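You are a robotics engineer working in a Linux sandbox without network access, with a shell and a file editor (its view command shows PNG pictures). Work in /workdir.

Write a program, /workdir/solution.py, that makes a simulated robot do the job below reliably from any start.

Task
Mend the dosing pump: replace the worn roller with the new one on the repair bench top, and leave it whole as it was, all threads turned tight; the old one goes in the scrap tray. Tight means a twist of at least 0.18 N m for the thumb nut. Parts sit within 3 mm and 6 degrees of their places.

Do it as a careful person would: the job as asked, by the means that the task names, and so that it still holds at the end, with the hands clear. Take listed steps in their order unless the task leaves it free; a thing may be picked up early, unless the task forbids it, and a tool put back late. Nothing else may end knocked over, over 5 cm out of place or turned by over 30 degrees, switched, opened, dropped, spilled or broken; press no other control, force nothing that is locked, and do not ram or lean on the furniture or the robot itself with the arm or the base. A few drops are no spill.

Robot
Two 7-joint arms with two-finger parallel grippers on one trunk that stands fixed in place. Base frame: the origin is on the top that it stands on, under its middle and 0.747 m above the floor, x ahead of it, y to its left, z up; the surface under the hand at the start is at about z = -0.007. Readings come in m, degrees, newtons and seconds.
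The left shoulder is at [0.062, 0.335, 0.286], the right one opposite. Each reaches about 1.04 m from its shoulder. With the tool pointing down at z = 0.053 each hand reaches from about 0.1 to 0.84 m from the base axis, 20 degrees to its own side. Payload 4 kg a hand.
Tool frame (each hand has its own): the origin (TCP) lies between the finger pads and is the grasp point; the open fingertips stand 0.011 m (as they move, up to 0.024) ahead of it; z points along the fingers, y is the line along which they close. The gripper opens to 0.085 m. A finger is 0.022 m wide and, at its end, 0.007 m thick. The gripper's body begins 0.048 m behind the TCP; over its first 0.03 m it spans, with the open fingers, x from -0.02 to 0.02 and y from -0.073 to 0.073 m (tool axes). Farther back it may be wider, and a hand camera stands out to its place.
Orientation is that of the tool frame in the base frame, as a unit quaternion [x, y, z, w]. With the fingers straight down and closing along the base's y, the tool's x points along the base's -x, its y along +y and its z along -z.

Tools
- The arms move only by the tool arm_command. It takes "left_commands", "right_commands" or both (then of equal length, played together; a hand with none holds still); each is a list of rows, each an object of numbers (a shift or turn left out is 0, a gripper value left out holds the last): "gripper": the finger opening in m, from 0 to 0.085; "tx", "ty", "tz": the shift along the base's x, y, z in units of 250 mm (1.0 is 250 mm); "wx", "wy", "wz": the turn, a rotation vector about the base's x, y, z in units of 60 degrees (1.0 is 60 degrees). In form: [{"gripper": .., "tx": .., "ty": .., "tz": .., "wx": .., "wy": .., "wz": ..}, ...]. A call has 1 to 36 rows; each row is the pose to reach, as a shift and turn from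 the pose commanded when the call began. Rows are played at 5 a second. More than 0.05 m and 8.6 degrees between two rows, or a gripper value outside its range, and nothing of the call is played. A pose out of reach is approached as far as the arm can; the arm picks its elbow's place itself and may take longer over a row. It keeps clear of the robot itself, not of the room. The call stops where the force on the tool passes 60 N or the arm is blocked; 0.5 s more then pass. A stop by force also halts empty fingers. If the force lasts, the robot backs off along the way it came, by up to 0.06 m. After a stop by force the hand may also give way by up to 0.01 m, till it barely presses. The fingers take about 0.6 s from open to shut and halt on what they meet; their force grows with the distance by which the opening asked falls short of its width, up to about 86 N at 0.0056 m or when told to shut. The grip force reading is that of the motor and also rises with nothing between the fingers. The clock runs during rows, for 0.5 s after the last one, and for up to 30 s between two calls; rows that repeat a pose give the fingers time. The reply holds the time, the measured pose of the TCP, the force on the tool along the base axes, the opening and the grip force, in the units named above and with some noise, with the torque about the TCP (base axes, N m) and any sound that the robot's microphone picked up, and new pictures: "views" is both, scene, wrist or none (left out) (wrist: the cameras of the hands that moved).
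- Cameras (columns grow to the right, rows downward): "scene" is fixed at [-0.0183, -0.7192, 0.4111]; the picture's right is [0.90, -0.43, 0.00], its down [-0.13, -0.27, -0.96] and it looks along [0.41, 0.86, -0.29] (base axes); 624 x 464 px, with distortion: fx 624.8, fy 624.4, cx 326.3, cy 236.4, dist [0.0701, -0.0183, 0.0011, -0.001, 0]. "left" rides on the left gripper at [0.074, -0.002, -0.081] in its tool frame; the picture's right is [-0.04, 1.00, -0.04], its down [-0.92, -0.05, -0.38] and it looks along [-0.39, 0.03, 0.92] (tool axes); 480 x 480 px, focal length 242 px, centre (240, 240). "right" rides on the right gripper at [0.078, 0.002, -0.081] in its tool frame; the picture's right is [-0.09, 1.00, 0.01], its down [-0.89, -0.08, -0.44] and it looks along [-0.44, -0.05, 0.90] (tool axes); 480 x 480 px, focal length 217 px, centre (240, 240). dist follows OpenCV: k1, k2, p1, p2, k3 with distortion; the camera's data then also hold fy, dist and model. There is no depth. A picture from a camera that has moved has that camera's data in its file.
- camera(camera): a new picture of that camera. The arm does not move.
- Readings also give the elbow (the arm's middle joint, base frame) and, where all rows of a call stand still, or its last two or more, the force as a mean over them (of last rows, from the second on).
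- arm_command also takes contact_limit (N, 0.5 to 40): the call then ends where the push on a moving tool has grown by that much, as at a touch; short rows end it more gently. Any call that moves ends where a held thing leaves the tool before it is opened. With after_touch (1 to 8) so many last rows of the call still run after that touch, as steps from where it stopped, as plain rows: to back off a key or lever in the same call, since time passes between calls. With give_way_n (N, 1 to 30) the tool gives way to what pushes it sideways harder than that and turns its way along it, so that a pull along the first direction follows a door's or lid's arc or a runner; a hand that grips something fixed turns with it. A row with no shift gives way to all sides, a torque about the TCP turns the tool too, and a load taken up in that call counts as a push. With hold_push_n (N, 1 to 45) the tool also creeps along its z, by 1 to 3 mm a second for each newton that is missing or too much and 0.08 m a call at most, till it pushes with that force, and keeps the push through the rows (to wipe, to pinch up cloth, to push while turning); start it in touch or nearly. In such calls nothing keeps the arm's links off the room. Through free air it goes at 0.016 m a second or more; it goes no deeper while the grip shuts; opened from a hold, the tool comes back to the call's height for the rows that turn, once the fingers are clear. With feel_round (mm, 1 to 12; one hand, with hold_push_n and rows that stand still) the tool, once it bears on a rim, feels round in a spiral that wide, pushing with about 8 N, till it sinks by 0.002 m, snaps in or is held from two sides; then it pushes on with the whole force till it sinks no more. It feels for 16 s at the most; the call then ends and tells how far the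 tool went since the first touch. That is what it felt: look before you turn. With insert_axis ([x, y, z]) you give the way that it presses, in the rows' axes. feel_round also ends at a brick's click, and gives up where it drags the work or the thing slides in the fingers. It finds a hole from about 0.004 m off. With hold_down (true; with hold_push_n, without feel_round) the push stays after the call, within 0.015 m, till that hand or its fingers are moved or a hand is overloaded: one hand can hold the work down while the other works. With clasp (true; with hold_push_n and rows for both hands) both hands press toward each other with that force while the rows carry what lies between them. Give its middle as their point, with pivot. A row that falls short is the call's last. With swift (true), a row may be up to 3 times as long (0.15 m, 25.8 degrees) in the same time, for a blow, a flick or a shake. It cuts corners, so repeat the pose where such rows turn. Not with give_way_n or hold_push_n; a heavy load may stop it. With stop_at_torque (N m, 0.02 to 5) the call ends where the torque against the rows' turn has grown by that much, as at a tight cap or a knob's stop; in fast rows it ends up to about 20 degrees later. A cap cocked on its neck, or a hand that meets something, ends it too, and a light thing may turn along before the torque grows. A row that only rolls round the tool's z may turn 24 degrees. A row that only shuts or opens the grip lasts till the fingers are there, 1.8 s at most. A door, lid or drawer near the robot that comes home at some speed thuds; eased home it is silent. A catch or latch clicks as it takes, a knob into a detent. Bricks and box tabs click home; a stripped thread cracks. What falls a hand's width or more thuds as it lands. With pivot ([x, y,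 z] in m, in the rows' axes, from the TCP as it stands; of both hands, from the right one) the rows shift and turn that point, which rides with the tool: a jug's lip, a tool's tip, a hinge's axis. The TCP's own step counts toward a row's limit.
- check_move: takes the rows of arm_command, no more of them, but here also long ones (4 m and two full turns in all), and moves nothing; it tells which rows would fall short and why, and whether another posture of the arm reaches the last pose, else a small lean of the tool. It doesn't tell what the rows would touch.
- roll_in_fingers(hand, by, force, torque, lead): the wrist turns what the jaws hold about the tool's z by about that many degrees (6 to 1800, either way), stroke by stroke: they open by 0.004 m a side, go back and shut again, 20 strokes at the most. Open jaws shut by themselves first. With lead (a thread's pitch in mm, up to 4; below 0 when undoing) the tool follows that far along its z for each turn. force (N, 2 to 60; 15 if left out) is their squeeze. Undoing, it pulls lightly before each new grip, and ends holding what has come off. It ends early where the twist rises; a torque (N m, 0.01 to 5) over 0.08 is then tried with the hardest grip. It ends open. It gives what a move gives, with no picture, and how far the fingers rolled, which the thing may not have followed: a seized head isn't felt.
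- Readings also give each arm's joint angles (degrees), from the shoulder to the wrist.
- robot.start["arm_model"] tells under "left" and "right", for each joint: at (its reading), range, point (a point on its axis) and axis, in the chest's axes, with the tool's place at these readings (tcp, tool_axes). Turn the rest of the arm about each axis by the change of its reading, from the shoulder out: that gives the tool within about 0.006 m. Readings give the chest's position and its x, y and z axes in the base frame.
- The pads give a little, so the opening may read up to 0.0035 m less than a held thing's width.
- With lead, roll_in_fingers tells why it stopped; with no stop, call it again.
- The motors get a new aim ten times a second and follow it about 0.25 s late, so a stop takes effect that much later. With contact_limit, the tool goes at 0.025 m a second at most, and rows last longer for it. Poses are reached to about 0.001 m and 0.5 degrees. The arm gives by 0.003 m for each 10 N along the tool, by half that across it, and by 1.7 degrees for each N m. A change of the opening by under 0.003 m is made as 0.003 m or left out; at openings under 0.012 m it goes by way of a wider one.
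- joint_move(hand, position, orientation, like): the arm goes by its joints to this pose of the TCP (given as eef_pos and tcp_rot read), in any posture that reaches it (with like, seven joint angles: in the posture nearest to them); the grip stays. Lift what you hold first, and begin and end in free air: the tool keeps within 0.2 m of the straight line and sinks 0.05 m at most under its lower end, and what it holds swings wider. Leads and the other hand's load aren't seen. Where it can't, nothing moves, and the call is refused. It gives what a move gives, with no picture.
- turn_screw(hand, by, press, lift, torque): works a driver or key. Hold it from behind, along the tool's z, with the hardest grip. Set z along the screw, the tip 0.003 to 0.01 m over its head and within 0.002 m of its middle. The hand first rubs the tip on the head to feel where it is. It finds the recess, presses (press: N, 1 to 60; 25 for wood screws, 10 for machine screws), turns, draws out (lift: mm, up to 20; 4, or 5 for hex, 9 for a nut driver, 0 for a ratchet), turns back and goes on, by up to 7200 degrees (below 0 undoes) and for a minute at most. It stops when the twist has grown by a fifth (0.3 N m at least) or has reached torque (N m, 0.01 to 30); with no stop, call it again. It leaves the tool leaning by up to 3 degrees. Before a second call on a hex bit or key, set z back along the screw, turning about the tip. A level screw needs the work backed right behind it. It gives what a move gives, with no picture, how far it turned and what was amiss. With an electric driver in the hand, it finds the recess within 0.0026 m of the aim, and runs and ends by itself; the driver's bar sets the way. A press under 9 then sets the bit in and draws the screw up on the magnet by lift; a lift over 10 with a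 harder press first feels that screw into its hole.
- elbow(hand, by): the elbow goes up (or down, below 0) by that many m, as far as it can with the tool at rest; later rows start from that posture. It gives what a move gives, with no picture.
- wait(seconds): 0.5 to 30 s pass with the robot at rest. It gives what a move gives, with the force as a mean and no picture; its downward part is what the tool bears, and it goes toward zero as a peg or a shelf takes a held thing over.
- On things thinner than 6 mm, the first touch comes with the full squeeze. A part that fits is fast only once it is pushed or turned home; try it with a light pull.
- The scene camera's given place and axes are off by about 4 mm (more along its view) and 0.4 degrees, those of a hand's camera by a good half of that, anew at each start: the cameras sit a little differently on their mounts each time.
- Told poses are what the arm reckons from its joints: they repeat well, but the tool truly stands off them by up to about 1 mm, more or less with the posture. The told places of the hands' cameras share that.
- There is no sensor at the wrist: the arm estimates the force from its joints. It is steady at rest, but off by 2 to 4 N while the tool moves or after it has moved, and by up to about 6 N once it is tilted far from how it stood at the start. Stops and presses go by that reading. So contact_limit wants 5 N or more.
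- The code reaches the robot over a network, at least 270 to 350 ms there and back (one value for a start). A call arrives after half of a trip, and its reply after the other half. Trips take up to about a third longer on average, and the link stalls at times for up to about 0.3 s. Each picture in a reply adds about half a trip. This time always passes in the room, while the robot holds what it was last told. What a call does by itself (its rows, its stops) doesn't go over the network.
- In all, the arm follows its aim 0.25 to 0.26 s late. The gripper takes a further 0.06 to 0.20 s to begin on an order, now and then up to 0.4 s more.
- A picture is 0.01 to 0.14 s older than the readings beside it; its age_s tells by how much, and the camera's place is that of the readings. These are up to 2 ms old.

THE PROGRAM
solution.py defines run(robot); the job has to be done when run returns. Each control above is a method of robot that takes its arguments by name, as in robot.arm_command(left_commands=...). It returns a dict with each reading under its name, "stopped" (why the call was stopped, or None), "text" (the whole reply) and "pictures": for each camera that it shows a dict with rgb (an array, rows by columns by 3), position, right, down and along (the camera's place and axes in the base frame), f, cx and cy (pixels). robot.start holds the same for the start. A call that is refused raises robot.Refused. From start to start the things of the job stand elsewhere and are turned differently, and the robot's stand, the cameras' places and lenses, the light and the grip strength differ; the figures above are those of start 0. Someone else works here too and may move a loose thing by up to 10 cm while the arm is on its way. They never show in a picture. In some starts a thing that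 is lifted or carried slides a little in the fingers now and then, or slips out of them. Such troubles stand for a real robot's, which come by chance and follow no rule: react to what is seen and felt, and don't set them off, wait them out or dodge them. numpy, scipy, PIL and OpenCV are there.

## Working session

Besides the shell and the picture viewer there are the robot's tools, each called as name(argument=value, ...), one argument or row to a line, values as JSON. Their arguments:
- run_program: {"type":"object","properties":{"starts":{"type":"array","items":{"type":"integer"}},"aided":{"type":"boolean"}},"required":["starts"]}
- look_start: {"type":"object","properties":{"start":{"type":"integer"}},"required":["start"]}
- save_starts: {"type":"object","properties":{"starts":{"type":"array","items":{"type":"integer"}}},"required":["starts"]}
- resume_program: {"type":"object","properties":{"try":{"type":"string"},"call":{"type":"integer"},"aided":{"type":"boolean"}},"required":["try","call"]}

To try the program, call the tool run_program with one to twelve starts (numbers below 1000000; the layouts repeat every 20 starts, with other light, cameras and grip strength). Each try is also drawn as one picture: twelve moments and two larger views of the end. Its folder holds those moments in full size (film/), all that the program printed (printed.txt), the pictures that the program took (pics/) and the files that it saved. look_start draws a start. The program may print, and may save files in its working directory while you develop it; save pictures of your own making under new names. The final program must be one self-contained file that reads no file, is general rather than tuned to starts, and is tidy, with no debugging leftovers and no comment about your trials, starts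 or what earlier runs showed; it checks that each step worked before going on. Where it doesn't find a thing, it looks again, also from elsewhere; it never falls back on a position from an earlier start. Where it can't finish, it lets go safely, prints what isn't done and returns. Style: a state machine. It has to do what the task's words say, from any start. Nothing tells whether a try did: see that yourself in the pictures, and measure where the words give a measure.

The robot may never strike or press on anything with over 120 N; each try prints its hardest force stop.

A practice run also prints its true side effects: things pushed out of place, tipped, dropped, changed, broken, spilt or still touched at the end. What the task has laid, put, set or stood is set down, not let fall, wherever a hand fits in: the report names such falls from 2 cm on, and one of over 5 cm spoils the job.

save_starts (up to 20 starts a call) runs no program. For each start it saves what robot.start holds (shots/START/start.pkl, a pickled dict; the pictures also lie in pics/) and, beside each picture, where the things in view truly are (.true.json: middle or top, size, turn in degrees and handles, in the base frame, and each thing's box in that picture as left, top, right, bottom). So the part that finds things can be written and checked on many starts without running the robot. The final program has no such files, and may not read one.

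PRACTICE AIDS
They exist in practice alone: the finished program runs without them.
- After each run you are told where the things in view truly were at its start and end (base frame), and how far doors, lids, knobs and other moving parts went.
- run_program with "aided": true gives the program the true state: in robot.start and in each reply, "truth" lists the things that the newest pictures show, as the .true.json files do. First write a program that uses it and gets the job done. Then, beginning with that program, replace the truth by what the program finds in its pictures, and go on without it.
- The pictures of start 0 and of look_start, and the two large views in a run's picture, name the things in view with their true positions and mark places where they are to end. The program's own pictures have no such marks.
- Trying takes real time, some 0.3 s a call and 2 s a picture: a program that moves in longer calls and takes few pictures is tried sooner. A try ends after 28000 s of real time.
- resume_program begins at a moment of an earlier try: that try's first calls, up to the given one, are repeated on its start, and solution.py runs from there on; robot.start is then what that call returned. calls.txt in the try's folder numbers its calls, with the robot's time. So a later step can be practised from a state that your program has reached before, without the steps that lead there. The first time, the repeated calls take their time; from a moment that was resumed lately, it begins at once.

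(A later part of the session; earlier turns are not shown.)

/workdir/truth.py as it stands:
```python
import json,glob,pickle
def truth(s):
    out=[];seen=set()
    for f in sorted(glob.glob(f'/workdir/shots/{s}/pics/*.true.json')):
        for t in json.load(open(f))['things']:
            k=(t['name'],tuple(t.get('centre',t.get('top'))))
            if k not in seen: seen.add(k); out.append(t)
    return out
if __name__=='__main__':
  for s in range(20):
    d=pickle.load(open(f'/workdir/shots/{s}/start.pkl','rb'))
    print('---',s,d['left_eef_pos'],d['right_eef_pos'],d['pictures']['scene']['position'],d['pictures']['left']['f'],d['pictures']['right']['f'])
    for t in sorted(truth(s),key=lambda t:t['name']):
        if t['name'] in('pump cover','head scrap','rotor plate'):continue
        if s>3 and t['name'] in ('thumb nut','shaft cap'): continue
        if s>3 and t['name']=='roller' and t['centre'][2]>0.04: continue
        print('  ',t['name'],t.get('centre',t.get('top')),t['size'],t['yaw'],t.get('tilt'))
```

```bash
cd /workdir && cat src/c_vision.py src/d_find.py
```

```text
# ----------------------------------------------------------------------------------------------------------------------
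# Pictures
# ----------------------------------------------------------------------------------------------------------------------

def ratio(a, b):
    return np.log((a + 6) / (b + 6))


# Shades fall across the outline of a thing; colours tell from 0 to 1 whether a pixel belongs to it.
CHANNELS = {
    "green shade": lambda r, g, b: g - (r + b) / 2,
    "warm shade": lambda r, g, b: r - b,
    "pale shade": lambda r, g, b: r - 0.7 * b,
    "haze shade": lambda r, g, b: 100 * ratio(r, b),
    "red shade": lambda r, g, b: r - (g + b) / 2,
    "orange shade": lambda r, g, b: np.minimum(r - g, g - b),
    "blue shade": lambda r, g, b: b - (r + g) / 2 - 0.3 * r,
    "dark shade": lambda r, g, b: -np.maximum(g, b),
    "green": lambda r, g, b: ramp(np.minimum(ratio(g, r), ratio(g, b)), 0.08, 0.22),
    "red": lambda r, g, b: ramp(ratio(r, g), 0.45, 0.75) * ramp(ratio(g, b) - 0.4 * ratio(r, g), 0.35, 0.1)
    * ramp(ratio(r, b), 0.3, 0.6) * ramp(r, 35, 60),
}


class View:
    """A picture with its camera. The mount is the correction of a hand camera's told place (shift and turn)."""

    def __init__(self, picture, mount=None, tool=None, opening=0.085):
        self.rgb = cv2.GaussianBlur(np.asarray(picture["rgb"], np.float32), (0, 0), 0.7)
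        self.position = np.array(picture["position"], float)
        self.axes = np.c_[picture["right"], picture["down"], picture["along"]]
        self.focal = np.array([picture["f"], picture.get("fy", picture["f"])])
        self.centre = np.array([picture["cx"], picture["cy"]]) - 0.5
        self.dist = picture.get("dist")
        self.mount = np.zeros(6) if mount is None else mount
        self.tool = tool
        self.maps = {"open": self._open_area(opening)}

    def _open_area(self, opening):
        """Where the picture shows the room rather than the gripper."""
        area = np.ones(self.rgb.shape[:2], np.float32)
        if self.tool is None:
            return area
        half, tip = opening / 2, fingertip(opening)
        pad = [(0.012, half, tip + 0.001), (0.012, half + 0.016, tip + 0.001),
               (0.012, half, tip - 0.04), (0.012, half + 0.022, tip - 0.04)]
        link = [(0.017, half - 0.002, tip - 0.034), (0.017, half + 0.03, tip - 0.034),
                (0.021, 0.004, -0.07), (0.021, 0.078, -0.05), (0.021, 0.078, -0.08)]
        palm = [(0.04, 0.0, -0.06), (0.04, 0.05, -0.06), (0.04, 0.0, -0.085), (0.04, 0.05, -0.085)]
        for side in (1, -1):
            for shape in (pad, link, palm):
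                pixels = self.project(self.tool([(face * x, side * y, z) for x, y, z in shape for face in (1, -1)]))
                cv2.fillConvexPoly(area, cv2.convexHull(np.clip(pixels, -5e3, 5e3).round().astype(np.int32)), 0.0)
        return cv2.erode(area, np.ones((3, 3) if self.mount.any() else (15, 15)))

    def project(self, points, mount=None):
        mount = self.mount if mount is None else mount
        local = (np.asarray(points) - self.position) @ self.axes - mount[:3]
        local = local - np.cross(mount[3:], local)
        flat = np.where(local[..., 2:] > 1e-3, local[..., :2] / np.maximum(local[..., 2:], 1e-3), 30.0)
        if self.dist is not None:
            radial = np.minimum((flat ** 2).sum(axis=-1, keepdims=True), 1.0)
            flat = flat * (1 + self.dist[0] * radial + self.dist[1] * radial ** 2 + self.dist[4] * radial ** 3)
        return self.centre + self.focal * flat

    def map(self, name):
        if name not in self.maps:
            self.maps[name] = CHANNELS[name](*np.moveaxis(self.rgb, -1, 0)).astype(np.float32)
        return self.maps[name]

    def sample(self, name, pixels):
        return ndimage.map_coordinates(self.map(name), [pixels[..., 1], pixels[..., 0]], order=1, cval=0.0)

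    def shows(self, pixels):
        return self.sample("open", pixels) > 0.99

    def seen(self, name, points):
        """The channel's value at these points of the room, and whether they are in view."""
        pixels = self.project(points)
        shown = self.shows(pixels)
        return self.sample(name, pixels) * shown, shown


def mean_seen(views, name, points, doubt=1e-3):
    """The mean of a channel over the views that show each point; doubt counts as so many views that show nothing."""
    values, shown = zip(*(view.seen(name, points) for view in views))
    return np.sum(values, axis=0) / (np.sum(shown, axis=0) + doubt)


def hull(view, pose, solid):
    """A solid's outline: its corners in the thing's frame and in the picture, and its sides' outward normals."""
    pixels = view.project(pose(solid.corners))
    order = cv2.convexHull(pixels.astype(np.float32), returnPoints=False)[:, 0]
    pixels = pixels[order]
    sides = np.roll(pixels, -1, axis=0) - pixels
    normals = np.c_[sides[:, 1], -sides[:, 0]] / (np.linalg.norm(sides, axis=1, keepdims=True) + 1e-9)
    return solid.corners[order], pixels, normals


def covered(pixels, outline, margin):
    _, corners, normals = outline
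    if len(corners) < 3:
        return np.zeros(pixels.shape[:-1], bool)
    return (pixels @ normals.T - (corners * normals).sum(axis=1)).max(axis=-1) < margin


def contour(view, pose, solids, screens=()):
    """Evenly spaced points on the outline of a thing, with their normals, but for those that a screen hides."""
    outlines = [hull(view, pose, solid) for solid in solids]
    hiding = [hull(view, other, solid) for other, others in screens for solid in others]
    points, directions = [], []
    for outline in outlines:
        corners, pixels, normals = outline
        ends = np.r_[0, np.cumsum(np.linalg.norm(np.roll(pixels, -1, axis=0) - pixels, axis=1) + 1e-9)]
        marks = np.linspace(0, ends[-1], int(np.clip(ends[-1] / 1.5, 1, 200)), endpoint=False)
        side = np.searchsorted(ends, marks, side="right") - 1
        share = ((marks - ends[side]) / np.diff(ends)[side])[:, None]
        spots = corners[side] * (1 - share) + np.roll(corners, -1, axis=0)[side] * share
        where = view.project(pose(spots))
        keep = view.shows(where + 2 * normals[side]) & view.shows(where - normals[side])
        for other in outlines + hiding:
            if other is not outline:
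                keep &= ~covered(where, other, 1.5)
        points.append(spots[keep])
        directions.append(normals[side][keep])
    return np.vstack(points), np.vstack(directions)


def find_edges(view, shade, pixels, normals, reach):
    """How far along each normal the shade falls most steeply, and how steep that is."""
    steps = np.arange(-reach - 1.5, reach + 1.75, 0.5)
    probes = pixels[:, None] + steps[:, None] * normals[:, None]
    profile, shown = view.sample(shade, probes), view.shows(probes)
    fall = (profile[:, :-4] - profile[:, 4:]) * (shown[:, :-4] & shown[:, 4:])
    steps = steps[2:-2]
    best = np.argmax((fall * (1 - 0.4 * (steps / reach) ** 2))[:, 1:-1], axis=1) + 1
    before, peak, after = (fall[np.arange(len(best)), best + k] for k in (-1, 0, 1))
    shift = (after - before) / np.maximum(2 * peak - before - after, 1e-3) / 4
    return steps[best] + np.clip(shift, -0.5, 0.5), peak * (np.abs(shift) < 1.0)


def fit_outlines(views, scene, guess, spread, reaches=(8, 4, 2, 2), contrast=12.0):
    """Fit parameters so that the outlines of a scene lie on the edges in the views.

    scene(parameters) gives the things as (pose, solids, shade) and a camera mount or None. Things hide each other's
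    outlines where they overlap; one without a shade only hides. Returns the parameters and, for each thing with a
    shade, the share of its outline that lies on an edge.
    """
    guess, spread = np.array(guess, float), np.array(spread, float)
    state, support = np.zeros(len(guess)), None
    for reach in reaches:
        things, mount = scene(guess + state * spread)
        marks = []
        for index, (pose, solids, shade) in enumerate(things):
            screens = [thing[:2] for thing in things[:index]]
            for view in views if shade else ():
                points, normals = contour(view, pose, solids, screens)
                if len(points):
                    pixels = view.project(pose(points), mount)
                    offsets, steepness = find_edges(view, shade, pixels, normals, reach)
                    goals = (pixels * normals).sum(axis=1) + offsets
                    marks.append((index, view, points, normals, goals, ramp(steepness, contrast / 3, contrast)))
        if not marks:
            return guess, [0.0 for thing in things if thing[2]]

        def misses(trial):
            placed, trial_mount = scene(guess + trial * spread)
            return [(view.project(placed[index][0](points), trial_mount) * normals).sum(axis=1) - goals
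                    for index, view, points, normals, goals, _ in marks]

        def residuals(trial):
            miss = np.concatenate(misses(trial)) / (0.25 * reach)
            weight = np.concatenate([mark[-1] for mark in marks])
            return np.r_[0.6 * weight * np.sign(miss) * np.sqrt(np.log1p(miss ** 2)), trial]

        state = least_squares(residuals, state, method="lm", ftol=1e-3, max_nfev=10 * len(state) + 10).x
        found, total = np.zeros(len(things)), np.zeros(len(things))
        for mark, miss in zip(marks, misses(state)):
            found[mark[0]] += (mark[-1] * ramp(np.abs(miss), 1.6, 0.8)).sum()
            total[mark[0]] += len(miss)
        support = [found[k] / max(total[k], 12) for k, thing in enumerate(things) if thing[2]]
    return guess + state * spread, support


def outline_strength(views, pose, solids, shade, screens=()):
    """How far the shade falls across the outline of a thing, on average."""
    falls = [np.zeros(1)]
    for view in views:
        points, normals = contour(view, pose, solids, screens)
        pixels = view.project(pose(points))
        falls.append(view.sample(shade, pixels - normals) - view.sample(shade, pixels + normals))
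    return np.concatenate(falls).mean()




# ----------------------------------------------------------------------------------------------------------------------
# Finding things
# ----------------------------------------------------------------------------------------------------------------------

WORK_AREA = np.array([0.45, 0.0, 0.0])


def ring(radius, count):
    return radius * np.array([unit(angle) for angle in np.arange(count) * 360 / count])


def peak(points, score):
    return points[np.unravel_index(np.argmax(score), score.shape)]


def spot_pump(views, centre, radius, step):
    """The foot of the pump, as the place where the views agree best on its green deck."""
    places = grid(centre, radius, step)
    deck = places[..., None, :] + DECK[0].high * UP
    inside = mean_seen(views, "green", deck + ring(0.063, 16), doubt=0.7)
    outside = mean_seen(views, "green", deck + ring(0.088, 16), doubt=0.7)
    return peak(places, (inside ** 2).mean(axis=-1) - 0.7 * outside.mean(axis=-1))


def spot_pump_yaw(views, pump):
    """The turn of the pump, from the two pale tube ends that stand out over its deck."""
    def score(yaw):
        pose = Pose(pump.pos, turn(yaw), pump.scale)
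        ends = np.array([[(x, tube.a[1], tube.low) for x in (0.072, 0.076, 0.08)] for tube in TUBE_ENDS])
        left, middle, right = (mean_seen(views, "warm shade", pose(ends + (0, y, 0))) for y in (0.009, 0, -0.009))
        return (middle - np.maximum(left, right)).mean(axis=1).min()

    return max(np.arange(-180.0, 180.0, 2.0), key=score)


def spot_tray(views, centre, radius):
    """The middle of the red tray, or None."""
    step = 0.005
    places = grid(centre, radius, step)
    red = mean_seen(views, "red", places + 0.02 * UP, doubt=0.3) > 0.5
    red = ndimage.binary_opening(ndimage.binary_fill_holes(red), iterations=3)
    labels, count = ndimage.label(red)
    areas = np.bincount(labels.ravel())[1:] * step ** 2
    if not count or areas.max() < 0.004:
        return None
    return places[labels == 1 + np.argmin(np.abs(areas - 0.012))].mean(axis=0)


def blob_score(views, kind, scale, middles):
    """From 0 to 1, how well a part of this kind stands out from its surroundings at each of these places."""
    total, count = 0.0, 0.5
    for view in views:
        rays = middles - view.position
        across = np.cross(rays, view.axes[:, 0])
        axes = np.stack([across, np.cross(rays, across)], axis=1)
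        pixels = view.project(middles)[:, None]
        sizes = view.project(middles[:, None] + 0.01 * scale * axes / np.linalg.norm(axes, axis=2, keepdims=True))
        inner, outer = (view.sample(kind.shade, pixels + ring(radius / 0.01, count)[:, :2] @ (sizes - pixels))
                        for radius, count in ((kind.core, 8), (kind.halo, 12)))
        fall = np.sort(inner)[:, :4].mean(axis=1) - np.sort(outer)[:, -3]
        shown = view.shows(pixels[:, 0])
        total, count = total + shown * np.maximum(fall, 0) / (np.abs(fall) + kind.contrast), count + shown
    return total / count


def centred(kind, scale, middle, rot):
    """The pose of a part with its middle at this point."""
    return Pose(middle - scale * rot.apply(kind.middle), rot, scale)


def lowest(kind, pose):
    return pose(kind.corners)[:, 2].min()


def fit_part(views, kind, guess, screens=(), height_doubt=0.0005, tilt_doubt=0.01):
    """The pose of a part near this guess, and the share of its outline that was seen."""
    def scene(values):
        rot = Rot.from_rotvec(values[3:], degrees=True) * guess.rot
        return [*screens, (centred(kind, guess.scale, values[:3], rot), kind.solids, kind.shade)], None

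    spread = (0.005, 0.005, height_doubt, tilt_doubt, tilt_doubt, 10.0 if kind.lobes or 1 < guess.tilt < 179 else 0.01)
    values, (support,) = fit_outlines(views, scene, (*guess(kind.middle), 0, 0, 0), spread, (6, 3, 2), kind.contrast)
    return scene(values)[0][-1][0], support


def flipped(kind, pose):
    return centred(kind, pose.scale, pose(kind.middle), pose.rot * FLIP)


def cap_way_up(views, pose):
    """The cap's outline fits either way round. Its foot is the end in which the dark mouth of the bore shows."""
    def facing(view, way):
        ray = view.position - way(CAP.middle)
        return way.axis @ ray / np.linalg.norm(ray)

    view, way = max(((view, way) for view in views for way in (pose, flipped(CAP, pose))), key=lambda v: facing(*v))
    mouth, rim = (np.median(view.seen(CAP.shade, way(ring(r, 12) + CAP.height * UP))[0]) for r in (0.0015, 0.0062))
    return flipped(CAP, way) if mouth < 0.75 * rim else way


def lobe_yaw(views, kind, pose):
    """The turn at which the part's lobes show most clearly."""
    def strength(yaw):
        turned = Pose(pose.pos, turn(yaw), pose.scale)
        return outline_strength(views, turned, kind.lobes, kind.shade, [(turned, kind.solids[:1])])

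    return max(range(-60, 60, 2), key=strength)


def bench_mask(view, pump):
    """The smooth regions of a picture that join up with the bench top round the pump and have its hue."""
    smooth = np.log(cv2.GaussianBlur(view.rgb, (0, 0), 1.0) + 20)
    slope = np.hypot(*np.gradient(smooth, axis=(0, 1))).max(axis=-1)
    labels, _ = ndimage.label(ndimage.binary_erosion((slope < 0.03) & (view.map("open") > 0)))
    seeds = view.project(pump + np.vstack([ring(0.13, 200), ring(0.16, 100)]))
    hits = ndimage.map_coordinates(labels, seeds[:, ::-1].T, order=0)
    votes = np.bincount(hits[hits > 0], minlength=1)
    warmth = smooth[..., 0] - smooth[..., 2]
    bench = np.isin(labels, np.flatnonzero(votes > max(0.2 * votes.max(), 10)))
    return (bench & (warmth < np.median(warmth[labels == np.argmax(votes)]) + 0.2)).astype(np.float32)


class Room:
    """Where the bench is bare and how much air there is over it.

    What hides the bench, but for the pump and the tray, is taken to rise steeply away from the pump.
    """

    STEP = 0.01
    TALLEST = 0.29

    def __init__(self, views, pump, tray=None):
        self.cells = grid(at_height(WORK_AREA, pump[2]), 0.65, self.STEP)
        for view in views:
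            view.maps["bench"] = bench_mask(view, pump)
        bare = mean_seen(views, "bench", self.cells) > 0.2
        self.bare = ndimage.distance_transform_edt(bare) * self.STEP
        hidden = ~bare & (span(self.cells, pump) > 0.125) & (tray is None or span(self.cells, tray) > 0.095)
        hidden = ndimage.binary_opening(hidden, iterations=2).astype(float)
        inward = (pump - self.cells) / (span(self.cells, pump)[..., None] + 1e-9)
        behind = [self._look_up(hidden, self.cells + k * self.STEP * inward) > 0.5 for k in range(16)]
        heights = np.minimum(1.9 * self.STEP * np.cumprod(behind, axis=0).sum(axis=0), self.TALLEST)
        self.air = ndimage.distance_transform_edt(np.arange(0, 0.5, self.STEP) >= heights[..., None]) * self.STEP

    def _look_up(self, table, points):
        index = (points - self.cells[0, 0])[..., :table.ndim] / self.STEP
        return ndimage.map_coordinates(table, np.moveaxis(index, -1, 0), order=1, mode="nearest")

    def avoid(self, place):
        self.bare = np.minimum(self.bare, span(self.cells, place))

    def bare_radius(self, points):
        return self._look_up(self.bare, points)

    def by_bench(self, points):
        return self._look_up(ndimage.maximum_filter(self.bare, 7), points) > 0.01

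    def air_radius(self, points):
        return self._look_up(self.air, points)
```

```bash
cd /workdir && cat build.py dev/spy.py dev/tw.py dev/drop.py sn.sh; sed -n 1,60p dev/dv.py; ls
```

```text
"""build.py [final] [tweak.py] [run:call]"""
import sys,glob,pickle,zlib,base64
src=''.join(open(f).read() for f in sorted(glob.glob('/workdir/src/*.py')))
if 'final' not in sys.argv:
    src+=open('/workdir/dev/spy.py').read()
    for a in sys.argv[1:]:
        if a.endswith('.py'): src+=open(a).read()
        else:
            run,n=a.split(':');f=open(f'/workdir/runs/{run}/states.pkl','rb')
            while True:
                d=pickle.load(f)
                if d['n']==int(n):break
            src+='SAVED=%r\n'%base64.b64encode(zlib.compress(pickle.dumps(d))).decode()
open('/workdir/solution.py','w').write(src);compile(src,'s','exec');print(src.count('\n'),'lines')


# ---- development wrapper ----
import builtins, time, pickle, traceback, re as _re
_T0=time.time()
def log(*a):
    with open('log.txt','a') as f: builtins.print(*a,file=f)
def print(*a): log('!!',*a); builtins.print(*[str(x)[:150] for x in a])
def mm(v): return '['+' '.join('%.1f'%(x*1000) for x in np.ravel(v))+']'
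class Spy:
    def __init__(s,robot): s.r=robot;s.start=robot.start;s.Refused=robot.Refused;s.n=0;s.truth=robot.start.get('truth',[]);s.hook=None
    def __getattr__(s,name):
        def call(**k):
            if time.time()-_T0>4000 or s.n>1000: raise SystemExit('practice cap')
            s.n+=1;o=getattr(s.r,name)(**k);s.truth=o.get('truth',s.truth)
            h=k.get('hand') or k.get('camera') or ('left' if 'left_commands' in k else 'right')
            if name=='camera': log(' ',s.n,'PIC',h);return o
            t=Pose(o[h+'_eef_pos'],Rot.from_quat(o[h+'_tcp_rot']))
            sh=np.array([0.062,0.335 if h=='left' else -0.335,0.286])
            who='<'.join(f.name for f in traceback.extract_stack()[-2:-6:-1] if f.name not in('play','move','run','wrapped','<listcomp>'))
            ex=[l[:90] for l in o['text'].split('\n') if not l.startswith(('left_','right_','chest','time','left joints','right joints','stops so far','stopped'))]
            log(' ',s.n,who,len(k.get(h+'_commands',[])),'t%.0f'%o['time_s'],mm(t.pos),'h%.1f p%.0f w%.1f g%.0f'%(t.yaw,tool_pitch(t),o[h+'_gripper_width']*1e3,o[h+'_gripper_force']),'F[%.0f %.0f %.0f]'%tuple(o[h+'_force']),'T%.2f'%o[h+'_torque'][2],'q'+','.join('%.0f'%q for q in o[h+'_joint angles']),'e%.0f'%(100*(np.array(o[h+'_elbow'])-sh)@unit(bearing(t.pos-sh)+90)),_re.sub(r'stopped in row (\d+) \(\w+ hand\): the force on the tool changed by as much.*',r'TOUCH\1',o['stopped'] or '')[:110],*ex)
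            return o
        return call
TN={'thumb nut':'thumb nut','cover':'pump cover','shaft cap':'shaft cap','rotor plate':'rotor plate','roller':'roller','worn roller':'worn roller'}
def instrument(job,spy):
    def true(name,pos):
        c=[t for t in spy.truth if t['name']==name and 'centre' in t]
        if not c: return ''
        t=min(c,key=lambda t:np.linalg.norm(np.array(t['centre'])-pos));return '| true %s y%s t%s z%s'%(mm(t['centre'][:2]),t['yaw'],t['tilt'],t['foot_top_z'])
    def after(name,f):
        g=getattr(job,name)
        def wrapped(*a,**k):
            r=g(*a,**k);f(r,*a);return r
        setattr(job,name,wrapped)
    pump=lambda *a:log(' = pump',mm(job.pump.pos),'y%.2f s%.4f'%(wrap(job.pump.yaw+90),job.pump.scale),mm([n.slack for n in job.nuts]),mm(job.arm.mount[:3]),true('pump body',job.pump.pos))
    after('measure_pump',pump);after('see_pump',pump)
    for nm in ('examine','stands'): after(nm,lambda r,p,*a:log(' = part',p.kind.name,r,p.place.name,*((mm(p.pose.pos),'y%.1f t%.0f ax%.0f'%(wrap(p.pose.yaw+90),p.pose.tilt,bearing(p.pose.axis)),true(TN[p.kind.name],p.pose.pos)) if p.pose else ())))
    after('looks_seated',lambda r,p,*a:log(' = seated',p.kind.name,r,mm(p.seated(job.pump).pos),true(TN[p.kind.name],p.seated(job.pump).pos)))
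    after('feel_top',lambda r,p:log(' = top %.1f'%(r*1e3),true(TN[job.part.kind.name] if job.part else 'pump cover',p)))
    for arm in job.arms:
        def mk(arm,g):
            def wrapped():
                v=g()
                with open('views.pkl','ab') as f: pickle.dump(dict(n=spy.n,hand=arm.hand,tool=_p(arm.tool),opening=arm.opening,mount=arm.mount.tolist(),pump=_p(job.pump),truth=spy.truth,part=job.parts.index(job.part) if job.part else None,who=[f.name for f in traceback.extract_stack()],parts=_parts(job)),f)
                return v
            return wrapped
        arm.view=mk(arm,arm.view)
    for st in State:
        if st is State.END: continue
        def make(st,g):
            def wrapped():
                log('#',st.name,job.part.kind.name if job.part else '','call',spy.n,'real %.0f'%(time.time()-_T0))
                if st is State.NEXT_STEP: save(job,spy)
                return g()
            return wrapped
        setattr(job,st.name.lower(),make(st,getattr(job,st.name.lower())))
def _p(p): return None if p is None else (p.pos.tolist(),p.rot.as_quat().tolist(),float(p.scale))
def _u(p): return None if p is None else Pose(p[0],Rot.from_quat(p[1]),p[2])
def _parts(job): return [(None if p.seat is None else p.seat.tolist(),p.place.name,_p(p.pose),float(p.slack)) for p in job.parts]
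def save(job,spy):
    d=dict(n=spy.n,hand=job.lead.hand,mount=job.lead.mount.tolist(),aim=_p(job.lead.aim),pump=_p(job.pump),tray=job.tray.tolist(),z=float(job.room.cells[0,0,2]),bare=(job.room.bare*500).astype(np.uint8).tobytes(),h=(job.room.air==0).sum(-1).astype(np.uint8).tobytes(),
        parts=_parts(job),steps=[(job.parts.index(p),g.name) for p,g in job.steps])
    with open('states.pkl','ab') as f: pickle.dump(d,f)
def restore(job,spy,d):
    spy.n=d['n'];job.arm=[a for a in job.arms if a.hand==d['hand']][0];job.lead=job.arm;job.helper=[a for a in job.arms if a is not job.arm][0];job.arm.mount[:]=d['mount'];job.arm.aim=_u(d['aim']);job.arm.samples=8;job.pump=_u(d['pump']);job.tray=np.array(d['tray'])
    R=job.room=Room.__new__(Room);R.cells=grid(at_height(WORK_AREA,d['z']),0.65,R.STEP);sh=R.cells.shape[:2];R.bare=np.frombuffer(d['bare'],np.uint8).reshape(sh)/500
    R.air=ndimage.distance_transform_edt(np.arange(50)>=np.frombuffer(d['h'],np.uint8).reshape(sh)[...,None])*R.STEP
    for p,(seat,place,pose,slack) in zip(job.parts,d['parts']): p.seat=None if seat is None else np.array(seat);p.place=Place[place];p.pose=_u(pose);p.slack=slack
    job.steps=[(job.parts[i],Place[g]) for i,g in d['steps']];job.survey=lambda:State.NEXT_STEP
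SAVED=None
def tweak(job,spy): pass
def run(robot):
    spy=Spy(robot);job=Job(spy);instrument(job,spy)
    if SAVED: restore(job,spy,pickle.loads(__import__('zlib').decompress(__import__('base64').b64decode(SAVED))))
    tweak(job,spy)
    try: job.run()
    except Exception: log(traceback.format_exc());raise
def print(*a): log('!!',*a)
def tweak(job,spy):
    job.unsnap=lambda:State.HOLD_DOWN
def dropper(job,spy,plan,seed=0,stop_after=None):
    """plan: part -> number of forced drops once it is on the bench"""
    rng=np.random.default_rng(seed+int(abs(spy.start['left_eef_pos'][0])*1e4))
    plan={job.parts[k]:v for k,v in plan.items()};st={'drop':False}
    nxt,deliver,recover=job.next_step,job.delivery,job.recover
    def next_step():
        if job.steps:
            p,g=job.steps[0]
            if g is Place.BENCH and p.place is Place.BENCH and plan.get(p,0)>0:
                job.tries*=st['drop'];job.part,job.goal=p,Place.PUMP;st['drop']=True;return State.SEEK
            if stop_after is not None and p is job.parts[stop_after] and p.place is g: return State.WITHDRAW
        return nxt()
    def delivery():
        if not st['drop']: return deliver()
        st['drop']=False;p=job.part;plan[p]-=1;arm=job.arm
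        seat=job.pump(job.worn.seat if p.seat is None else p.seat)
        goal=tool_at(seat,job.held.pos,arm.outward(seat)).raised(p.kind.entry+0.012)
        move=arm.move
        def cut(poses,openings=None):
            k=min(int(rng.integers(len(poses)//3,len(poses)+2)),len(poses)-1)
            poses=(poses+poses[-1:]*2)[:k+2]
            move(poses,[None]*(len(poses)-2)+[job.width+0.006]*2)
        arm.move=cut
        try: job.travel(goal)
        finally: arm.move=move
        arm.grip(job.width+0.012);log('!! FORCED DROP',p.kind.name,mm(arm.tool.pos),'from pump %.0f'%(1e3*span(arm.tool.pos,job.pump.pos)))
        job.carried.pose,job.carried=(arm.tool*job.held).at(job.pump.pos[2]),None
        return State.NEXT_STEP
    def rec(state):
        r=recover(state)
        if job.tries>4 and not job.carried and job.steps and state is not State.WITHDRAW:
            log('!! GIVE UP',job.part.kind.name);job.steps.pop(0);job.tries=0
            return State.WITHDRAW if stop_after is not None and job.part is job.parts[stop_after] else State.NEXT_STEP
        return r
    job.next_step,job.delivery,job.recover=next_step,delivery,rec
def print(*a): log('!!',*a)
#!/bin/bash
for r in "$@"; do echo "== $r adopt $(grep -c adopt runs/$r/log.txt) $(grep '^#' runs/$r/log.txt | tail -1)"; grep -E "^!!|Error|stopped|out of reach|thud|crack|wiggle|feel_round|twist<" runs/$r/log.txt | grep -v "tighten" | cut -c1-150 | head -${N:-14}; done
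import sys,glob,json,pickle,re,time
sys.path.insert(0,'/workdir')
exec(''.join(open(f).read() for f in sorted(glob.glob('/workdir/src/*.py'))))
from truth import truth
np.set_printoptions(precision=2,suppress=True,linewidth=200)
def startof(run): return int(re.search(r'start(\d+)',run).group(1))
def loadpic(f):
    p=json.load(open(f[:-4]+'.json'));p['rgb']=cv2.imread(f)[:,:,::-1].copy();return p
def camtool(s,h):
    if not glob.glob(f'/workdir/shots/{s}/start.pkl'): s=0
    d=pickle.load(open(f'/workdir/shots/{s}/start.pkl','rb'));p=d['pictures'][h]
    return Pose(p['position'],Rot.from_matrix(np.c_[p['right'],p['down'],p['along']])).inverse()*Pose(d[h+'_eef_pos'],Rot.from_quat(d[h+'_tcp_rot']))
def loadview(f,mount=None,opening=0.085):
    p=loadpic(f);h=f.split('_')[-1][:-4]
    if h=='scene':return View(p)
    tool=Pose(p['position'],Rot.from_matrix(np.c_[p['right'],p['down'],p['along']]))*camtool(startof(f),h)
    v=View(p,mount,tool,opening);v.file=f;return v
def truepump(s):
    T=truth(s%20);b=[t for t in T if t['name']=='pump body'][0]
    P=np.array([t['centre'] for t in T if t['name']=='thumb nut']);c=P.mean(0)
    return Pose([c[0],c[1],b['foot_top_z'][0]],turn(b['yaw']-90),(b['size'][0]+b['size'][1])/0.337)
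def draw(v,things,half=None,size=500,mask=False):
    pts=[v.project(t[0](contour(v,t[0],t[1],[u[:2] for u in things[:i]])[0])) for i,t in enumerate(things) if t[2]]
    pts=np.vstack(pts);c=(pts.min(0)+pts.max(0))/2 if len(pts) else np.array([240,240]);half=half or (np.ptp(pts,axis=0).max()/2+8 if len(pts) else 240)
    S=size/2/half;M=np.array([[S,0,size/2-S*c[0]],[0,S,size/2-S*c[1]]])
    rgb=v.rgb.copy()
    if mask: rgb[...,0]+=70*(1-v.maps['open'])
    im=np.ascontiguousarray(cv2.warpAffine(rgb,M,(size,size),flags=cv2.INTER_CUBIC).clip(0,255).astype(np.uint8)[:,:,::-1])
    for u in pts@M[:,:2].T+M[:,2]: cv2.circle(im,(int(round(u[0])),int(round(u[1]))),1 if S>3 else 0,(0,255,255),-1)
    return im
def sheet(ims,cols,out='/workdir/pics/m.png'):
    ims=list(ims)+[np.zeros_like(ims[0])]*(-len(ims)%cols)
    cv2.imwrite(out,np.vstack([np.hstack(ims[i:i+cols]) for i in range(0,len(ims),cols)]))
def crop(v,p,r,size=380):
    p=np.array(p);c=v.project(p);half=r*v.focal[0]/np.linalg.norm(p-v.position);S=size/2/half;M=np.array([[S,0,size/2-S*c[0]],[0,S,size/2-S*c[1]]])
    return np.ascontiguousarray(cv2.warpAffine(v.rgb,M,(size,size),flags=cv2.INTER_CUBIC).clip(0,255).astype(np.uint8)[:,:,::-1])
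def pic(run,n,mount=None,opening=0.085): return loadview(glob.glob(f'/workdir/runs/{run}/pics/{n:03d}_*.png')[0],mount,opening)
def things(s):
    T=[];seen=set();s%=20
    for k in (s,s+20,s+1000,s+50000):
        for t in truth(k):
            key=(t['name'],tuple(np.round(t.get('centre',t.get('top'))[:2],2)))
            if key not in seen: seen.add(key);T.append(t)
    return T
_sp=open('/workdir/dev/spy.py').read()
exec(_sp[_sp.index('def _p('):_sp.index('SAVED=None')]);exec(re.search(r'TN=.*',_sp).group(0))
def mm(v): return '['+' '.join('%.1f'%(x*1000) for x in np.ravel(v))+']'
def pkls(f):
    out=[];f=open(f,'rb')
    try:
        while True: out.append(pickle.load(f))
    except EOFError: return out
class Rec:
    def __init__(s,run):
        s.run=run;s.V=pkls(f'/workdir/runs/{run}/views.pkl');s.S=pkls(f'/workdir/runs/{run}/states.pkl')
        fs=[f for f in sorted(glob.glob(f'/workdir/runs/{run}/pics/*.png'),key=lambda f:int(f.split('/')[-1].split('_')[0])) if '/000_' not in f and 'scene' not in f]
        P=[np.array(json.load(open(f[:-4]+'.json'))['position']) for f in fs];i=0
        for d in s.V:
            while np.linalg.norm(_u(d['tool']).inverse()(P[i])-(0.076,0,-0.081))>0.02:i+=1
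            d['file']=fs[i];i+=1
build.py
dev
lg.sh
log.txt
lsp.py
mont.py
pics
runs
shots
sm.sh
sn.sh
solution.py
src
start0
truth.py
```

```bash
cd /workdir && sed -n 60,90p dev/dv.py; grep -n "HOLD_DOWN" runs/022_start51/log.txt | head -3; awk '/# HOLD_DOWN/{c++} c==1' runs/022_start51/log.txt | head -12 | cut -c1-260; echo; grep -E "^  (20[5-9]|21[0-9]|22[0-9]|23[0-9]) |^ = (pump|part|seated)" runs/022_start43/log.txt | awk '/^  20[5-9]/{c=1} c' | head -60 | cut -c1-230
```

```text
            d['file']=fs[i];i+=1
    def view(s,i): d=s.V[i];return View(loadpic(d['file']),np.array(s.V[max(i,min(11,len(s.V)-1))]['mount']) if d['hand']==s.S[0]['hand'] else None,_u(d['tool']),d['opening'])
    def job(s,i):
        d=s.V[i];R=type('R',(),dict(start=pickle.load(open('/workdir/shots/0/start.pkl','rb')),Refused=Exception))();job=Job(R);restore(job,R,dict([x for x in s.S if x['n']<=d['n']][-1],parts=d['parts'],pump=d['pump']));job.part=job.parts[d['part']];return job
    def groups(s,who):
        """first index of each run of three views taken by who"""
        out=[];i=0
        while i<len(s.V)-2:
            w=[x for x in s.V[i]['who'] if x in('examine','find','stands','see_pump','see_tray','inspect')]
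            if w and w[-1]==who: out.append(i);i+=3 if who in('examine','find','inspect') else 1
            else:i+=1
        return out
    def true(s,i,job):
        p=job.part;T=[t for d in s.V[i:i+3] for t in d['truth'] if t['name']==TN[p.kind.name]]
        return [t for t in T if all(np.linalg.norm(np.array(t['centre'])-pose(p.kind.height/2*UP))>0.012 for o,pose in job.standing(p) if o.kind is p.kind)][:1]
178:# HOLD_DOWN shaft cap call 137 real 715
181:!! HOLD_DOWN: the right arm stopped on its way: out of reach
193:# HOLD_DOWN shaft cap call 146 real 761
# HOLD_DOWN shaft cap call 137 real 715
  138 hold_down 36 t536 [641.7 -73.6 278.9] h-54.8 p-33 w0.0 g38 F[0 1 -2] T-0.03 q10,67,2,6,-36,118,-78 e-9  right hand out of reach, approached as far as the arm can: row 30 (row 30: joint 6 at its 
  139 hold_down 30 t543 [199.2 -650.0 399.5] h-150.0 p0 w0.0 g38 F[2 -1 -1] T0.08 q-31,5,39,86,-3,91,-80 e2 
!! HOLD_DOWN: the right arm stopped on its way: out of reach
# BACK_OFF shaft cap call 139 real 749
  140 grip<let_go<back_off 1 t544 [524.9 95.1 133.0] h52.5 p-0 w28.4 g0 F[2 2 4] T0.03 q15,40,-19,85,14,57,-90 e6 
  141 let_go<back_off 3 t546 [524.9 95.3 158.2] h52.5 p-0 w28.4 g0 F[1 1 0] T0.12 q15,38,-19,83,13,61,-90 e5 
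# NEXT_STEP shaft cap call 141 real 752
# GRIP_ON_PUMP shaft cap call 141 real 752
  142 travel<look 13 t550 [484.4 116.4 187.9] h-27.4 p0 w85.1 g0 F[1 2 -0] T0.04 q0,36,-43,90,26,64,-22 e11 
  143 PIC left
 = pump [524.7 95.6 -1.5] y-172.74 s0.9907 [0.0 0.0 0.0] [1.0 -3.3 -2.1] | true [525.0 97.0] y-172.0 t0 z[-0.001, 0.115]

  205 PIC right
 = part rotor plate True BENCH [640.6 -359.9 -10.3] y-124.0 t0 ax62 | true [636.0 -356.0] y-124.0 t0 z[-0.01, 0.006]
  206 travel<straddle 5 t670 [640.5 -359.4 47.2] h-2.7 p0 w35.1 g0 F[-1 -1 0] T-0.06 q-2,52,2,76,-2,53,2 e0 
  207 feel<straddle<pick_up 2 t672 [640.3 -359.8 21.8] h-2.7 p-0 w35.1 g0 F[-1 -2 3] T-0.09 q-2,54,2,76,-2,50,2 e0 
  208 grip<squeeze<pick_up 1 t674 [640.3 -359.7 22.4] h-2.7 p0 w20.7 g73 F[-1 -2 3] T-0.10 q-2,54,2,76,-2,50,2 e0 
  209 pick_up 3 t676 [640.5 -360.0 42.7] h-2.7 p0 w20.4 g56 F[1 1 -2] T-0.08 q-2,52,2,76,-2,52,2 e0 
  210 travel<fit 21 t681 [302.8 -102.4 166.0] h43.3 p-0 w20.4 g57 F[0 0 1] T-0.11 q30,16,-15,119,5,46,-6 e-3 
  211 feel<fit 2 t682 [303.1 -102.1 145.6] h43.3 p0 w20.4 g56 F[-1 0 2] T-0.02 q31,18,-15,120,6,42,-7 e-3 
  212 feel<work_in<fit 26 t687 [302.8 -102.0 121.2] h43.3 p0 w20.4 g57 F[1 -1 3] T0.16 q32,21,-14,123,8,38,-8 e-3 TOUCH20
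  213 wiggle<work_in<fit 14 t691 [303.2 -102.5 121.1] h43.3 p0 w20.4 g57 F[1 -1 5] T0.06 q32,21,-14,123,8,37,-8 e-3 
  214 feel<work_in<fit 9 t692 [303.1 -102.5 121.1] h43.2 p0 w20.4 g57 F[0 -1 3] T-0.07 q32,21,-14,123,8,38,-8 e-3 TOUCH2
  215 feel_round<work_in<fit 5 t710 [302.7 -101.7 121.1] h42.3 p0 w20.4 g57 F[0 -1 7] T-0.01 q32,21,-14,123,8,37,-9 e-3  the right tool went since the first touch: [-0.0002, 0.0007, -0.0002]
  216 feel<work_in<fit 10 t711 [302.3 -102.7 121.0] h42.6 p0 w20.4 g56 F[1 0 -0] T-0.07 q32,21,-14,123,8,37,-9 e-3 TOUCH2
  217 twist<work_in<fit 36 t718 [302.3 -102.5 120.8] h36.3 p0 w20.4 g57 F[2 0 2] T0.01 q33,21,-12,123,7,37,-14 e-3 stopped in row 33 (right hand): the torque grew by the amount asked; the commanded pose is now the measured on
  218 feel<work_in<fit 9 t720 [302.4 -102.4 120.7] h36.3 p0 w20.4 g57 F[1 -0 1] T0.00 q33,21,-12,123,7,37,-14 e-3 TOUCH3
  219 feel<fit 2 t722 [301.8 -102.5 155.5] h36.3 p0 w20.4 g57 F[-0 -3 -0] T-0.11 q32,16,-13,120,5,44,-12 e-3 
  220 travel<lay 21 t727 [640.1 -359.4 45.0] h-2.9 p0 w20.4 g57 F[0 -2 2] T-0.06 q-2,52,2,76,-2,53,1 e0 
  221 feel<touch<lay 1 t729 [640.4 -359.6 28.4] h-2.9 p0 w20.4 g57 F[-0 -1 2] T-0.01 q-2,53,2,76,-2,51,1 e0 
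  222 feel<touch<lay 16 t732 [640.4 -359.3 22.0] h-2.9 p0 w20.4 g57 F[0 -2 2] T-0.12 q-2,54,2,76,-2,50,1 e0 TOUCH11
  223 grip<let_go<lay 1 t733 [639.8 -359.8 22.0] h-2.9 p0 w33.3 g0 F[1 -1 2] T-0.07 q-2,54,2,76,-2,50,1 e0 
  224 let_go<lay 3 t735 [639.9 -359.5 47.2] h-2.9 p0 w33.3 g1 F[-1 -2 1] T-0.18 q-2,52,2,76,-2,53,1 e0 
  225 travel<look 5 t737 [594.9 -358.0 124.7] h-2.4 p0 w85.2 g0 F[-0 -1 -1] T0.11 q-2,40,2,83,-1,57,2 e0 
  226 PIC right
 = part rotor plate True ASTRAY [639.7 -359.9 -10.3] y-137.6 t0 ax38 | true [636.0 -355.0] y-138.0 t0 z[-0.01, 0.006]
  227 travel<look 3 t739 [594.9 -357.9 124.5] h-2.4 p0 w85.2 g0 F[-0 -1 -1] T0.11 q-2,40,2,83,-1,57,2 e0 
  228 PIC right
 = part rotor plate True BENCH [639.7 -359.8 -10.3] y-137.6 t0 ax38 | true [636.0 -355.0] y-138.0 t0 z[-0.01, 0.006]
  229 travel<straddle 5 t742 [639.9 -359.7 46.3] h-2.4 p-0 w34.5 g0 F[-1 -0 1] T-0.08 q-2,52,2,76,-2,53,2 e0 
  230 feel<straddle<pick_up 2 t743 [639.1 -359.8 21.5] h-2.4 p0 w34.5 g0 F[0 -2 2] T0.06 q-2,54,1,76,-2,50,2 e0 
  231 grip<squeeze<pick_up 1 t745 [639.2 -359.8 21.9] h-2.4 p0 w20.4 g57 F[0 -2 2] T0.05 q-2,54,1,76,-2,50,2 e0 
  232 pick_up 3 t747 [639.6 -360.0 42.1] h-2.4 p0 w20.4 g57 F[1 -2 -2] T-0.07 q-2,52,2,76,-2,52,2 e0 
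  233 travel<fit 21 t752 [302.4 -102.5 165.2] h56.8 p-0 w20.4 g57 F[-1 -1 -0] T0.00 q27,16,-19,118,7,47,6 e-3 
  234 feel<fit 1 t754 [302.4 -102.5 145.7] h56.7 p0 w20.4 g57 F[2 -1 1] T0.02 q28,18,-18,121,8,42,5 e-4 
  235 feel<work_in<fit 26 t760 [302.9 -102.5 111.6] h56.8 p0 w20.4 g57 F[0 -1 3] T-0.09 q30,22,-17,123,11,36,3 e-4 TOUCH25
  236 grip<let_go<fit 1 t761 [302.7 -102.4 111.8] h56.8 p0 w33.3 g0 F[-0 -1 4] T-0.06 q30,22,-17,123,11,36,3 e-4 
  237 let_go<fit 3 t762 [302.5 -102.8 136.4] h56.7 p0 w33.3 g0 F[-1 -2 -2] T-0.08 q28,19,-18,122,9,40,5 e-4 
  238 travel<look 4 t764 [270.2 -133.7 180.9] h43.9 p0 w85.2 g0 F[-0 -1 -0] T-0.19 q27,8,-17,125,3,47,-3 e-2 
  239 PIC right
 = pump [302.4 -102.5 -10.1] y-78.30 s1.0139 [0.0 0.0 0.0] [0.5 -0.8 1.7] | true [301.0 -102.0] y-78.0 t0 z[-0.01, 0.109]
 = seated rotor plate True [302.4 -102.5 82.1] | true [297.0 -103.0] y-78.0 t0 z[0.082, 0.099]
 = part shaft cap True BENCH [230.4 179.8 -10.3] y29.6 t0 ax60 | true [230.0 181.0] y29.0 t0 z[-0.01, 0.004]
 = pump [302.6 -102.4 -10.1] y-78.32 s1.0139 [0.0 0.0 0.0] [0.5 -0.8 1.7] | true [301.0 -102.0] y-78.0 t0 z[-0.01, 0.109]
 = seated shaft cap True [302.6 -102.4 99.4] | true [303.0 -102.0] y2.0 t0 z[0.1, 0.114]
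 = part cover True BENCH [340.7 -580.4 -11.4] y-163.6 t0 ax-12 | true [345.0 -592.0] y-164.0 t0 z[-0.01, 0.044]
 = pump [302.5 -102.4 -10.1] y-78.34 s1.0139 [0.0 0.0 0.0] [0.5 -0.8 1.7] | true [301.0 -102.0] y-78.0 t0 z[-0.01, 0.109]
 = seated cover True [302.5 -102.4 64.9] | true [314.0 -99.0] y-79.0 t0 z[0.065, 0.119]
 = part thumb nut True BENCH [139.9 169.2 -10.2] y32.0 t0 ax124 | true [140.0 170.0] y-118.0 t0 z[-0.01, 0.032]
 = pump [302.6 -102.3 -10.1] y-78.30 s1.0139 [0.0 0.0 7.0] [0.5 -0.8 1.7] | true [301.0 -102.0] y-78.0 t0 z[-0.01, 0.109]
 = seated thumb nut True [260.2 -54.6 77.1] | true [260.0 -54.0] y-144.0 t0 z[0.075, 0.118]
 = pump [302.6 -102.7 -10.1] y-78.24 s1.0139 [0.0 0.0 0.0] [0.5 -0.8 1.7] | true [301.0 -102.0] y-78.0 t0 z[-0.01, 0.109]
 = part thumb nut True BENCH [440.7 -311.0 -10.3] y-29.0 t0 ax10 | true [441.0 -311.0] y145.0 t0 z[-0.01, 0.032]
 = pump [302.7 -102.7 -10.1] y-78.26 s1.0139 [0.0 7.0 0.0] [0.5 -0.8 1.7] | true [301.0 -102.0] y-78.0 t0 z[-0.01, 0.109]
 = seated thumb nut True [282.6 -163.4 77.1] | true [283.0 -163.0] y179.0 t0 z[0.075, 0.118]
 = pump [301.8 -103.3 -10.1] y-78.69 s1.0139 [0.0 0.0 0.0] [0.5 -0.8 1.7] | true [301.0 -103.0] y-79.0 t0 z[-0.01, 0.109]
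 = part thumb nut True BENCH [220.4 91.0 -10.2] y36.4 t0 ax55 | true [220.0 92.0] y-151.0 t0 z[-0.01, 0.032]
 = pump [302.0 -103.3 -10.1] y-78.72 s1.0139 [7.0 0.0 0.0] [0.5 -0.8 1.7] | true [301.0 -103.0] y-79.0 t0 z[-0.01, 0.109]
 = seated thumb nut True [364.6 -90.8 77.1] | true [365.0 -90.0] y179.0 t0 z[0.075, 0.118]
 = pump [303.3 -102.8 -10.1] y-78.93 s1.0139 [0.0 0.0 0.0] [0.5 -0.8 1.7] | true [302.0 -102.0] y-79.0 t0 z[-0.01, 0.109]
 = pump [303.2 -102.6 -11.6] y-78.95 s1.0252 [-0.0 -0.4 -0.2] [0.9 0.2 0.3] | true [302.0 -102.0] y-79.0 t0 z[-0.01, 0.109]
```

```bash
cd /workdir && grep -E "^  (25[6-9]|26[0-9]|270) " runs/022_start43/log.txt | cut -c1-200; echo; grep -n -B8 -A22 "did not get the shaft cap" runs/022_start48/log.txt | cut -c1-200 | head -50
```

```text
  256 travel<look 16 t798 [307.2 -551.0 124.8] h-41.5 p0 w84.9 g0 F[-1 -1 -1] T0.05 q-30,19,15,123,-8,38,9 e3 
  257 PIC right
  258 travel<straddle 5 t800 [341.1 -580.0 74.9] h-41.3 p0 w48.0 g0 F[-0 -3 1] T-0.01 q-32,30,13,119,-12,32,12 e3 
  259 feel<straddle<pick_up 2 t802 [340.5 -579.6 50.3] h-41.3 p0 w48.0 g0 F[1 -2 2] T-0.02 q-34,33,11,120,-13,28,13 e3 
  260 grip<squeeze<pick_up 1 t803 [340.6 -579.8 50.6] h-41.3 p0 w33.9 g73 F[1 -2 2] T-0.02 q-34,33,11,120,-13,28,13 e3 
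  261 pick_up 3 t805 [340.6 -580.4 70.2] h-41.3 p0 w33.9 g73 F[-0 -2 -2] T-0.04 q-33,30,12,119,-12,32,12 e3 
  262 travel<fit 19 t809 [302.4 -102.4 197.8] h43.6 p-0 w33.6 g72 F[1 -2 -2] T-0.21 q27,12,-18,115,5,53,-4 e-3 
  263 feel<fit 3 t812 [302.5 -102.5 150.7] h44.0 p-0 w33.6 g71 F[-1 -2 1] T-0.03 q29,18,-17,120,7,44,-6 e-3 
  264 feel<work_in<fit 21 t815 [303.1 -101.8 144.4] h44.0 p0 w33.6 g71 F[0 -1 2] T0.02 q29,18,-17,121,8,42,-7 e-3 TOUCH8
  265 wiggle<work_in<fit 14 t818 [303.1 -102.4 144.1] h44.0 p0 w33.6 g71 F[1 -2 7] T-0.15 q29,18,-17,121,8,42,-7 e-3 
  266 feel<work_in<fit 16 t820 [303.0 -102.4 144.1] h44.0 p0 w33.6 g71 F[1 -2 1] T-0.08 q29,18,-17,121,8,42,-7 e-3 TOUCH2
  267 feel_round<work_in<fit 5 t829 [301.8 -102.4 125.1] h48.1 p0 w33.6 g71 F[-2 -2 1] T-0.17 q29,20,-17,122,10,38,-5 e-4 stopped in row 5 (right hand): it sank and bears again, or is held from two si
  268 feel<work_in<fit 4 t830 [302.3 -102.0 125.0] h48.1 p0 w33.6 g70 F[-1 -1 -1] T-0.04 q29,20,-17,122,10,38,-5 e-4 TOUCH4
  269 grip<let_go<fit 1 t832 [301.8 -102.7 125.0] h48.1 p0 w45.3 g0 F[-0 -0 -1] T-0.11 q29,20,-18,123,10,38,-5 e-4 
  270 let_go<fit 3 t833 [302.1 -102.7 150.3] h48.2 p0 w45.3 g0 F[0 -2 -2] T-0.14 q28,17,-18,121,8,43,-3 e-3 

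294-# SEEK shaft cap call 223 real 916
295-  224 travel<look 11 t726 [445.7 -294.9 129.3] h6.1 p-0 w85.2 g0 F[-0 3 1] T0.04 q31,27,36,114,-22,46,23 e8 
296-  225 PIC right
297- = part shaft cap True BENCH [490.5 -290.2 -5.0] y39.4 t0 ax4 | true [491.0 -290.0] y40.0 t0 z[-0.005, 0.009]
298-# PICK_UP shaft cap call 225 real 919
299-  226 travel<straddle 5 t728 [491.1 -289.9 47.1] h5.8 p-0 w29.6 g0 F[-0 2 0] T0.17 q26,40,30,109,-31,39,29 e9 
300-  227 feel<straddle<pick_up 2 t730 [490.1 -290.2 22.4] h5.8 p-0 w29.6 g0 F[0 1 2] T0.14 q24,43,27,110,-33,35,30 e9 
301-  228 grip<squeeze<pick_up 1 t732 [490.5 -290.1 22.5] h5.8 p-0 w0.0 g75 F[0 0 2] T0.12 q24,43,27,110,-33,35,30 e9 
302:!! PICK_UP: the fingers did not get the shaft cap
303-# BACK_OFF shaft cap call 228 real 923
304-  229 grip<let_go<back_off 1 t733 [490.5 -290.1 22.5] h5.8 p-0 w28.1 g0 F[1 1 2] T0.12 q24,43,27,110,-33,35,30 e9 
305-  230 let_go<back_off 3 t735 [490.4 -290.4 47.5] h5.8 p-0 w28.1 g0 F[2 3 1] T-0.03 q25,40,29,109,-30,38,28 e9 
306-# NEXT_STEP shaft cap call 230 real 925
307-# SEEK shaft cap call 230 real 925
308-  231 travel<look 5 t737 [445.6 -294.6 129.6] h5.8 p0 w85.2 g0 F[0 2 0] T0.15 q32,27,37,114,-22,46,23 e9 
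309-  232 PIC right
310- = part shaft cap False BENCH [490.5 -290.2 -5.0] y39.4 t0 ax4 | true [473.0 -346.0] y41.0 t0 z[-0.005, 0.009]
311-  233 travel<look 18 t742 [483.3 -381.4 303.7] h86.1 p10 w85.2 g0 F[1 1 1] T0.16 q-7,18,10,87,-14,78,106 e-0 
312-  234 PIC right
313-  235 travel<look 15 t747 [400.0 -299.5 303.4] h5.9 p10 w85.2 g0 F[1 4 -1] T-0.12 q12,-2,7,110,0,62,1 e-0 
314-  236 PIC right
315-  237 travel<look 15 t752 [465.6 -201.6 303.2] h-73.9 p10 w85.2 g0 F[-0 3 -0] T0.12 q31,17,9,87,8,77,-98 e3 
316-  238 PIC right
317-  239 travel<look 9 t755 [446.2 -267.0 97.9] h-71.4 p20 w85.2 g0 F[0 4 -1] T-0.03 q37,31,18,116,18,37,-108 e10 
318-  240 PIC right
319-  241 travel<look 14 t760 [427.4 -343.0 120.7] h-1.5 p0 w85.2 g0 F[1 3 -1] T-0.04 q-20,26,-24,117,16,40,-15 e-6 
320-  242 PIC right
321-  243 travel<look 15 t764 [465.9 -408.2 130.4] h83.7 p10 w85.2 g0 F[0 3 1] T0.16 q-53,40,-54,106,28,52,72 e-18 
322-  244 PIC right
323- = part shaft cap True ASTRAY [472.0 -345.7 -5.0] y90.0 t0 ax51 | true [473.0 -346.0] y41.0 t0 z[-0.005, 0.009]
324-# PICK_UP shaft cap call 244 real 945
```

```bash
cd /workdir && ls runs/*/states.pkl | sed 's/runs\///;s/\/states.pkl//' | tr '\n' ' '; cat dev/ed.py; ls dev; nproc
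```

```text
012_start24 012_start36 013_start40 013_start41 014_start48 014_start54 016_start51 016_start59 017_start42 017_start44 020_start42 021_start42 022_start43 022_start48 022_start51 022_start56 def sub(f,a,b):
    f='/workdir/src/'+f if not f.startswith(('/','dev/')) else f
    s=open(f).read(); assert s.count(a)==1,(f,a,s.count(a)); open(f,'w').write(s.replace(a,b))
base.py
core0.py
drop.py
dv.py
ed.py
exp1.py
ov.py
spy.py
t1.py
t10.py
t11.py
t2.py
t3.py
t4.py
t5.py
t6.py
t7.py
t8.py
t9.py
tw.py
tw_short.py
x1.py
2
```

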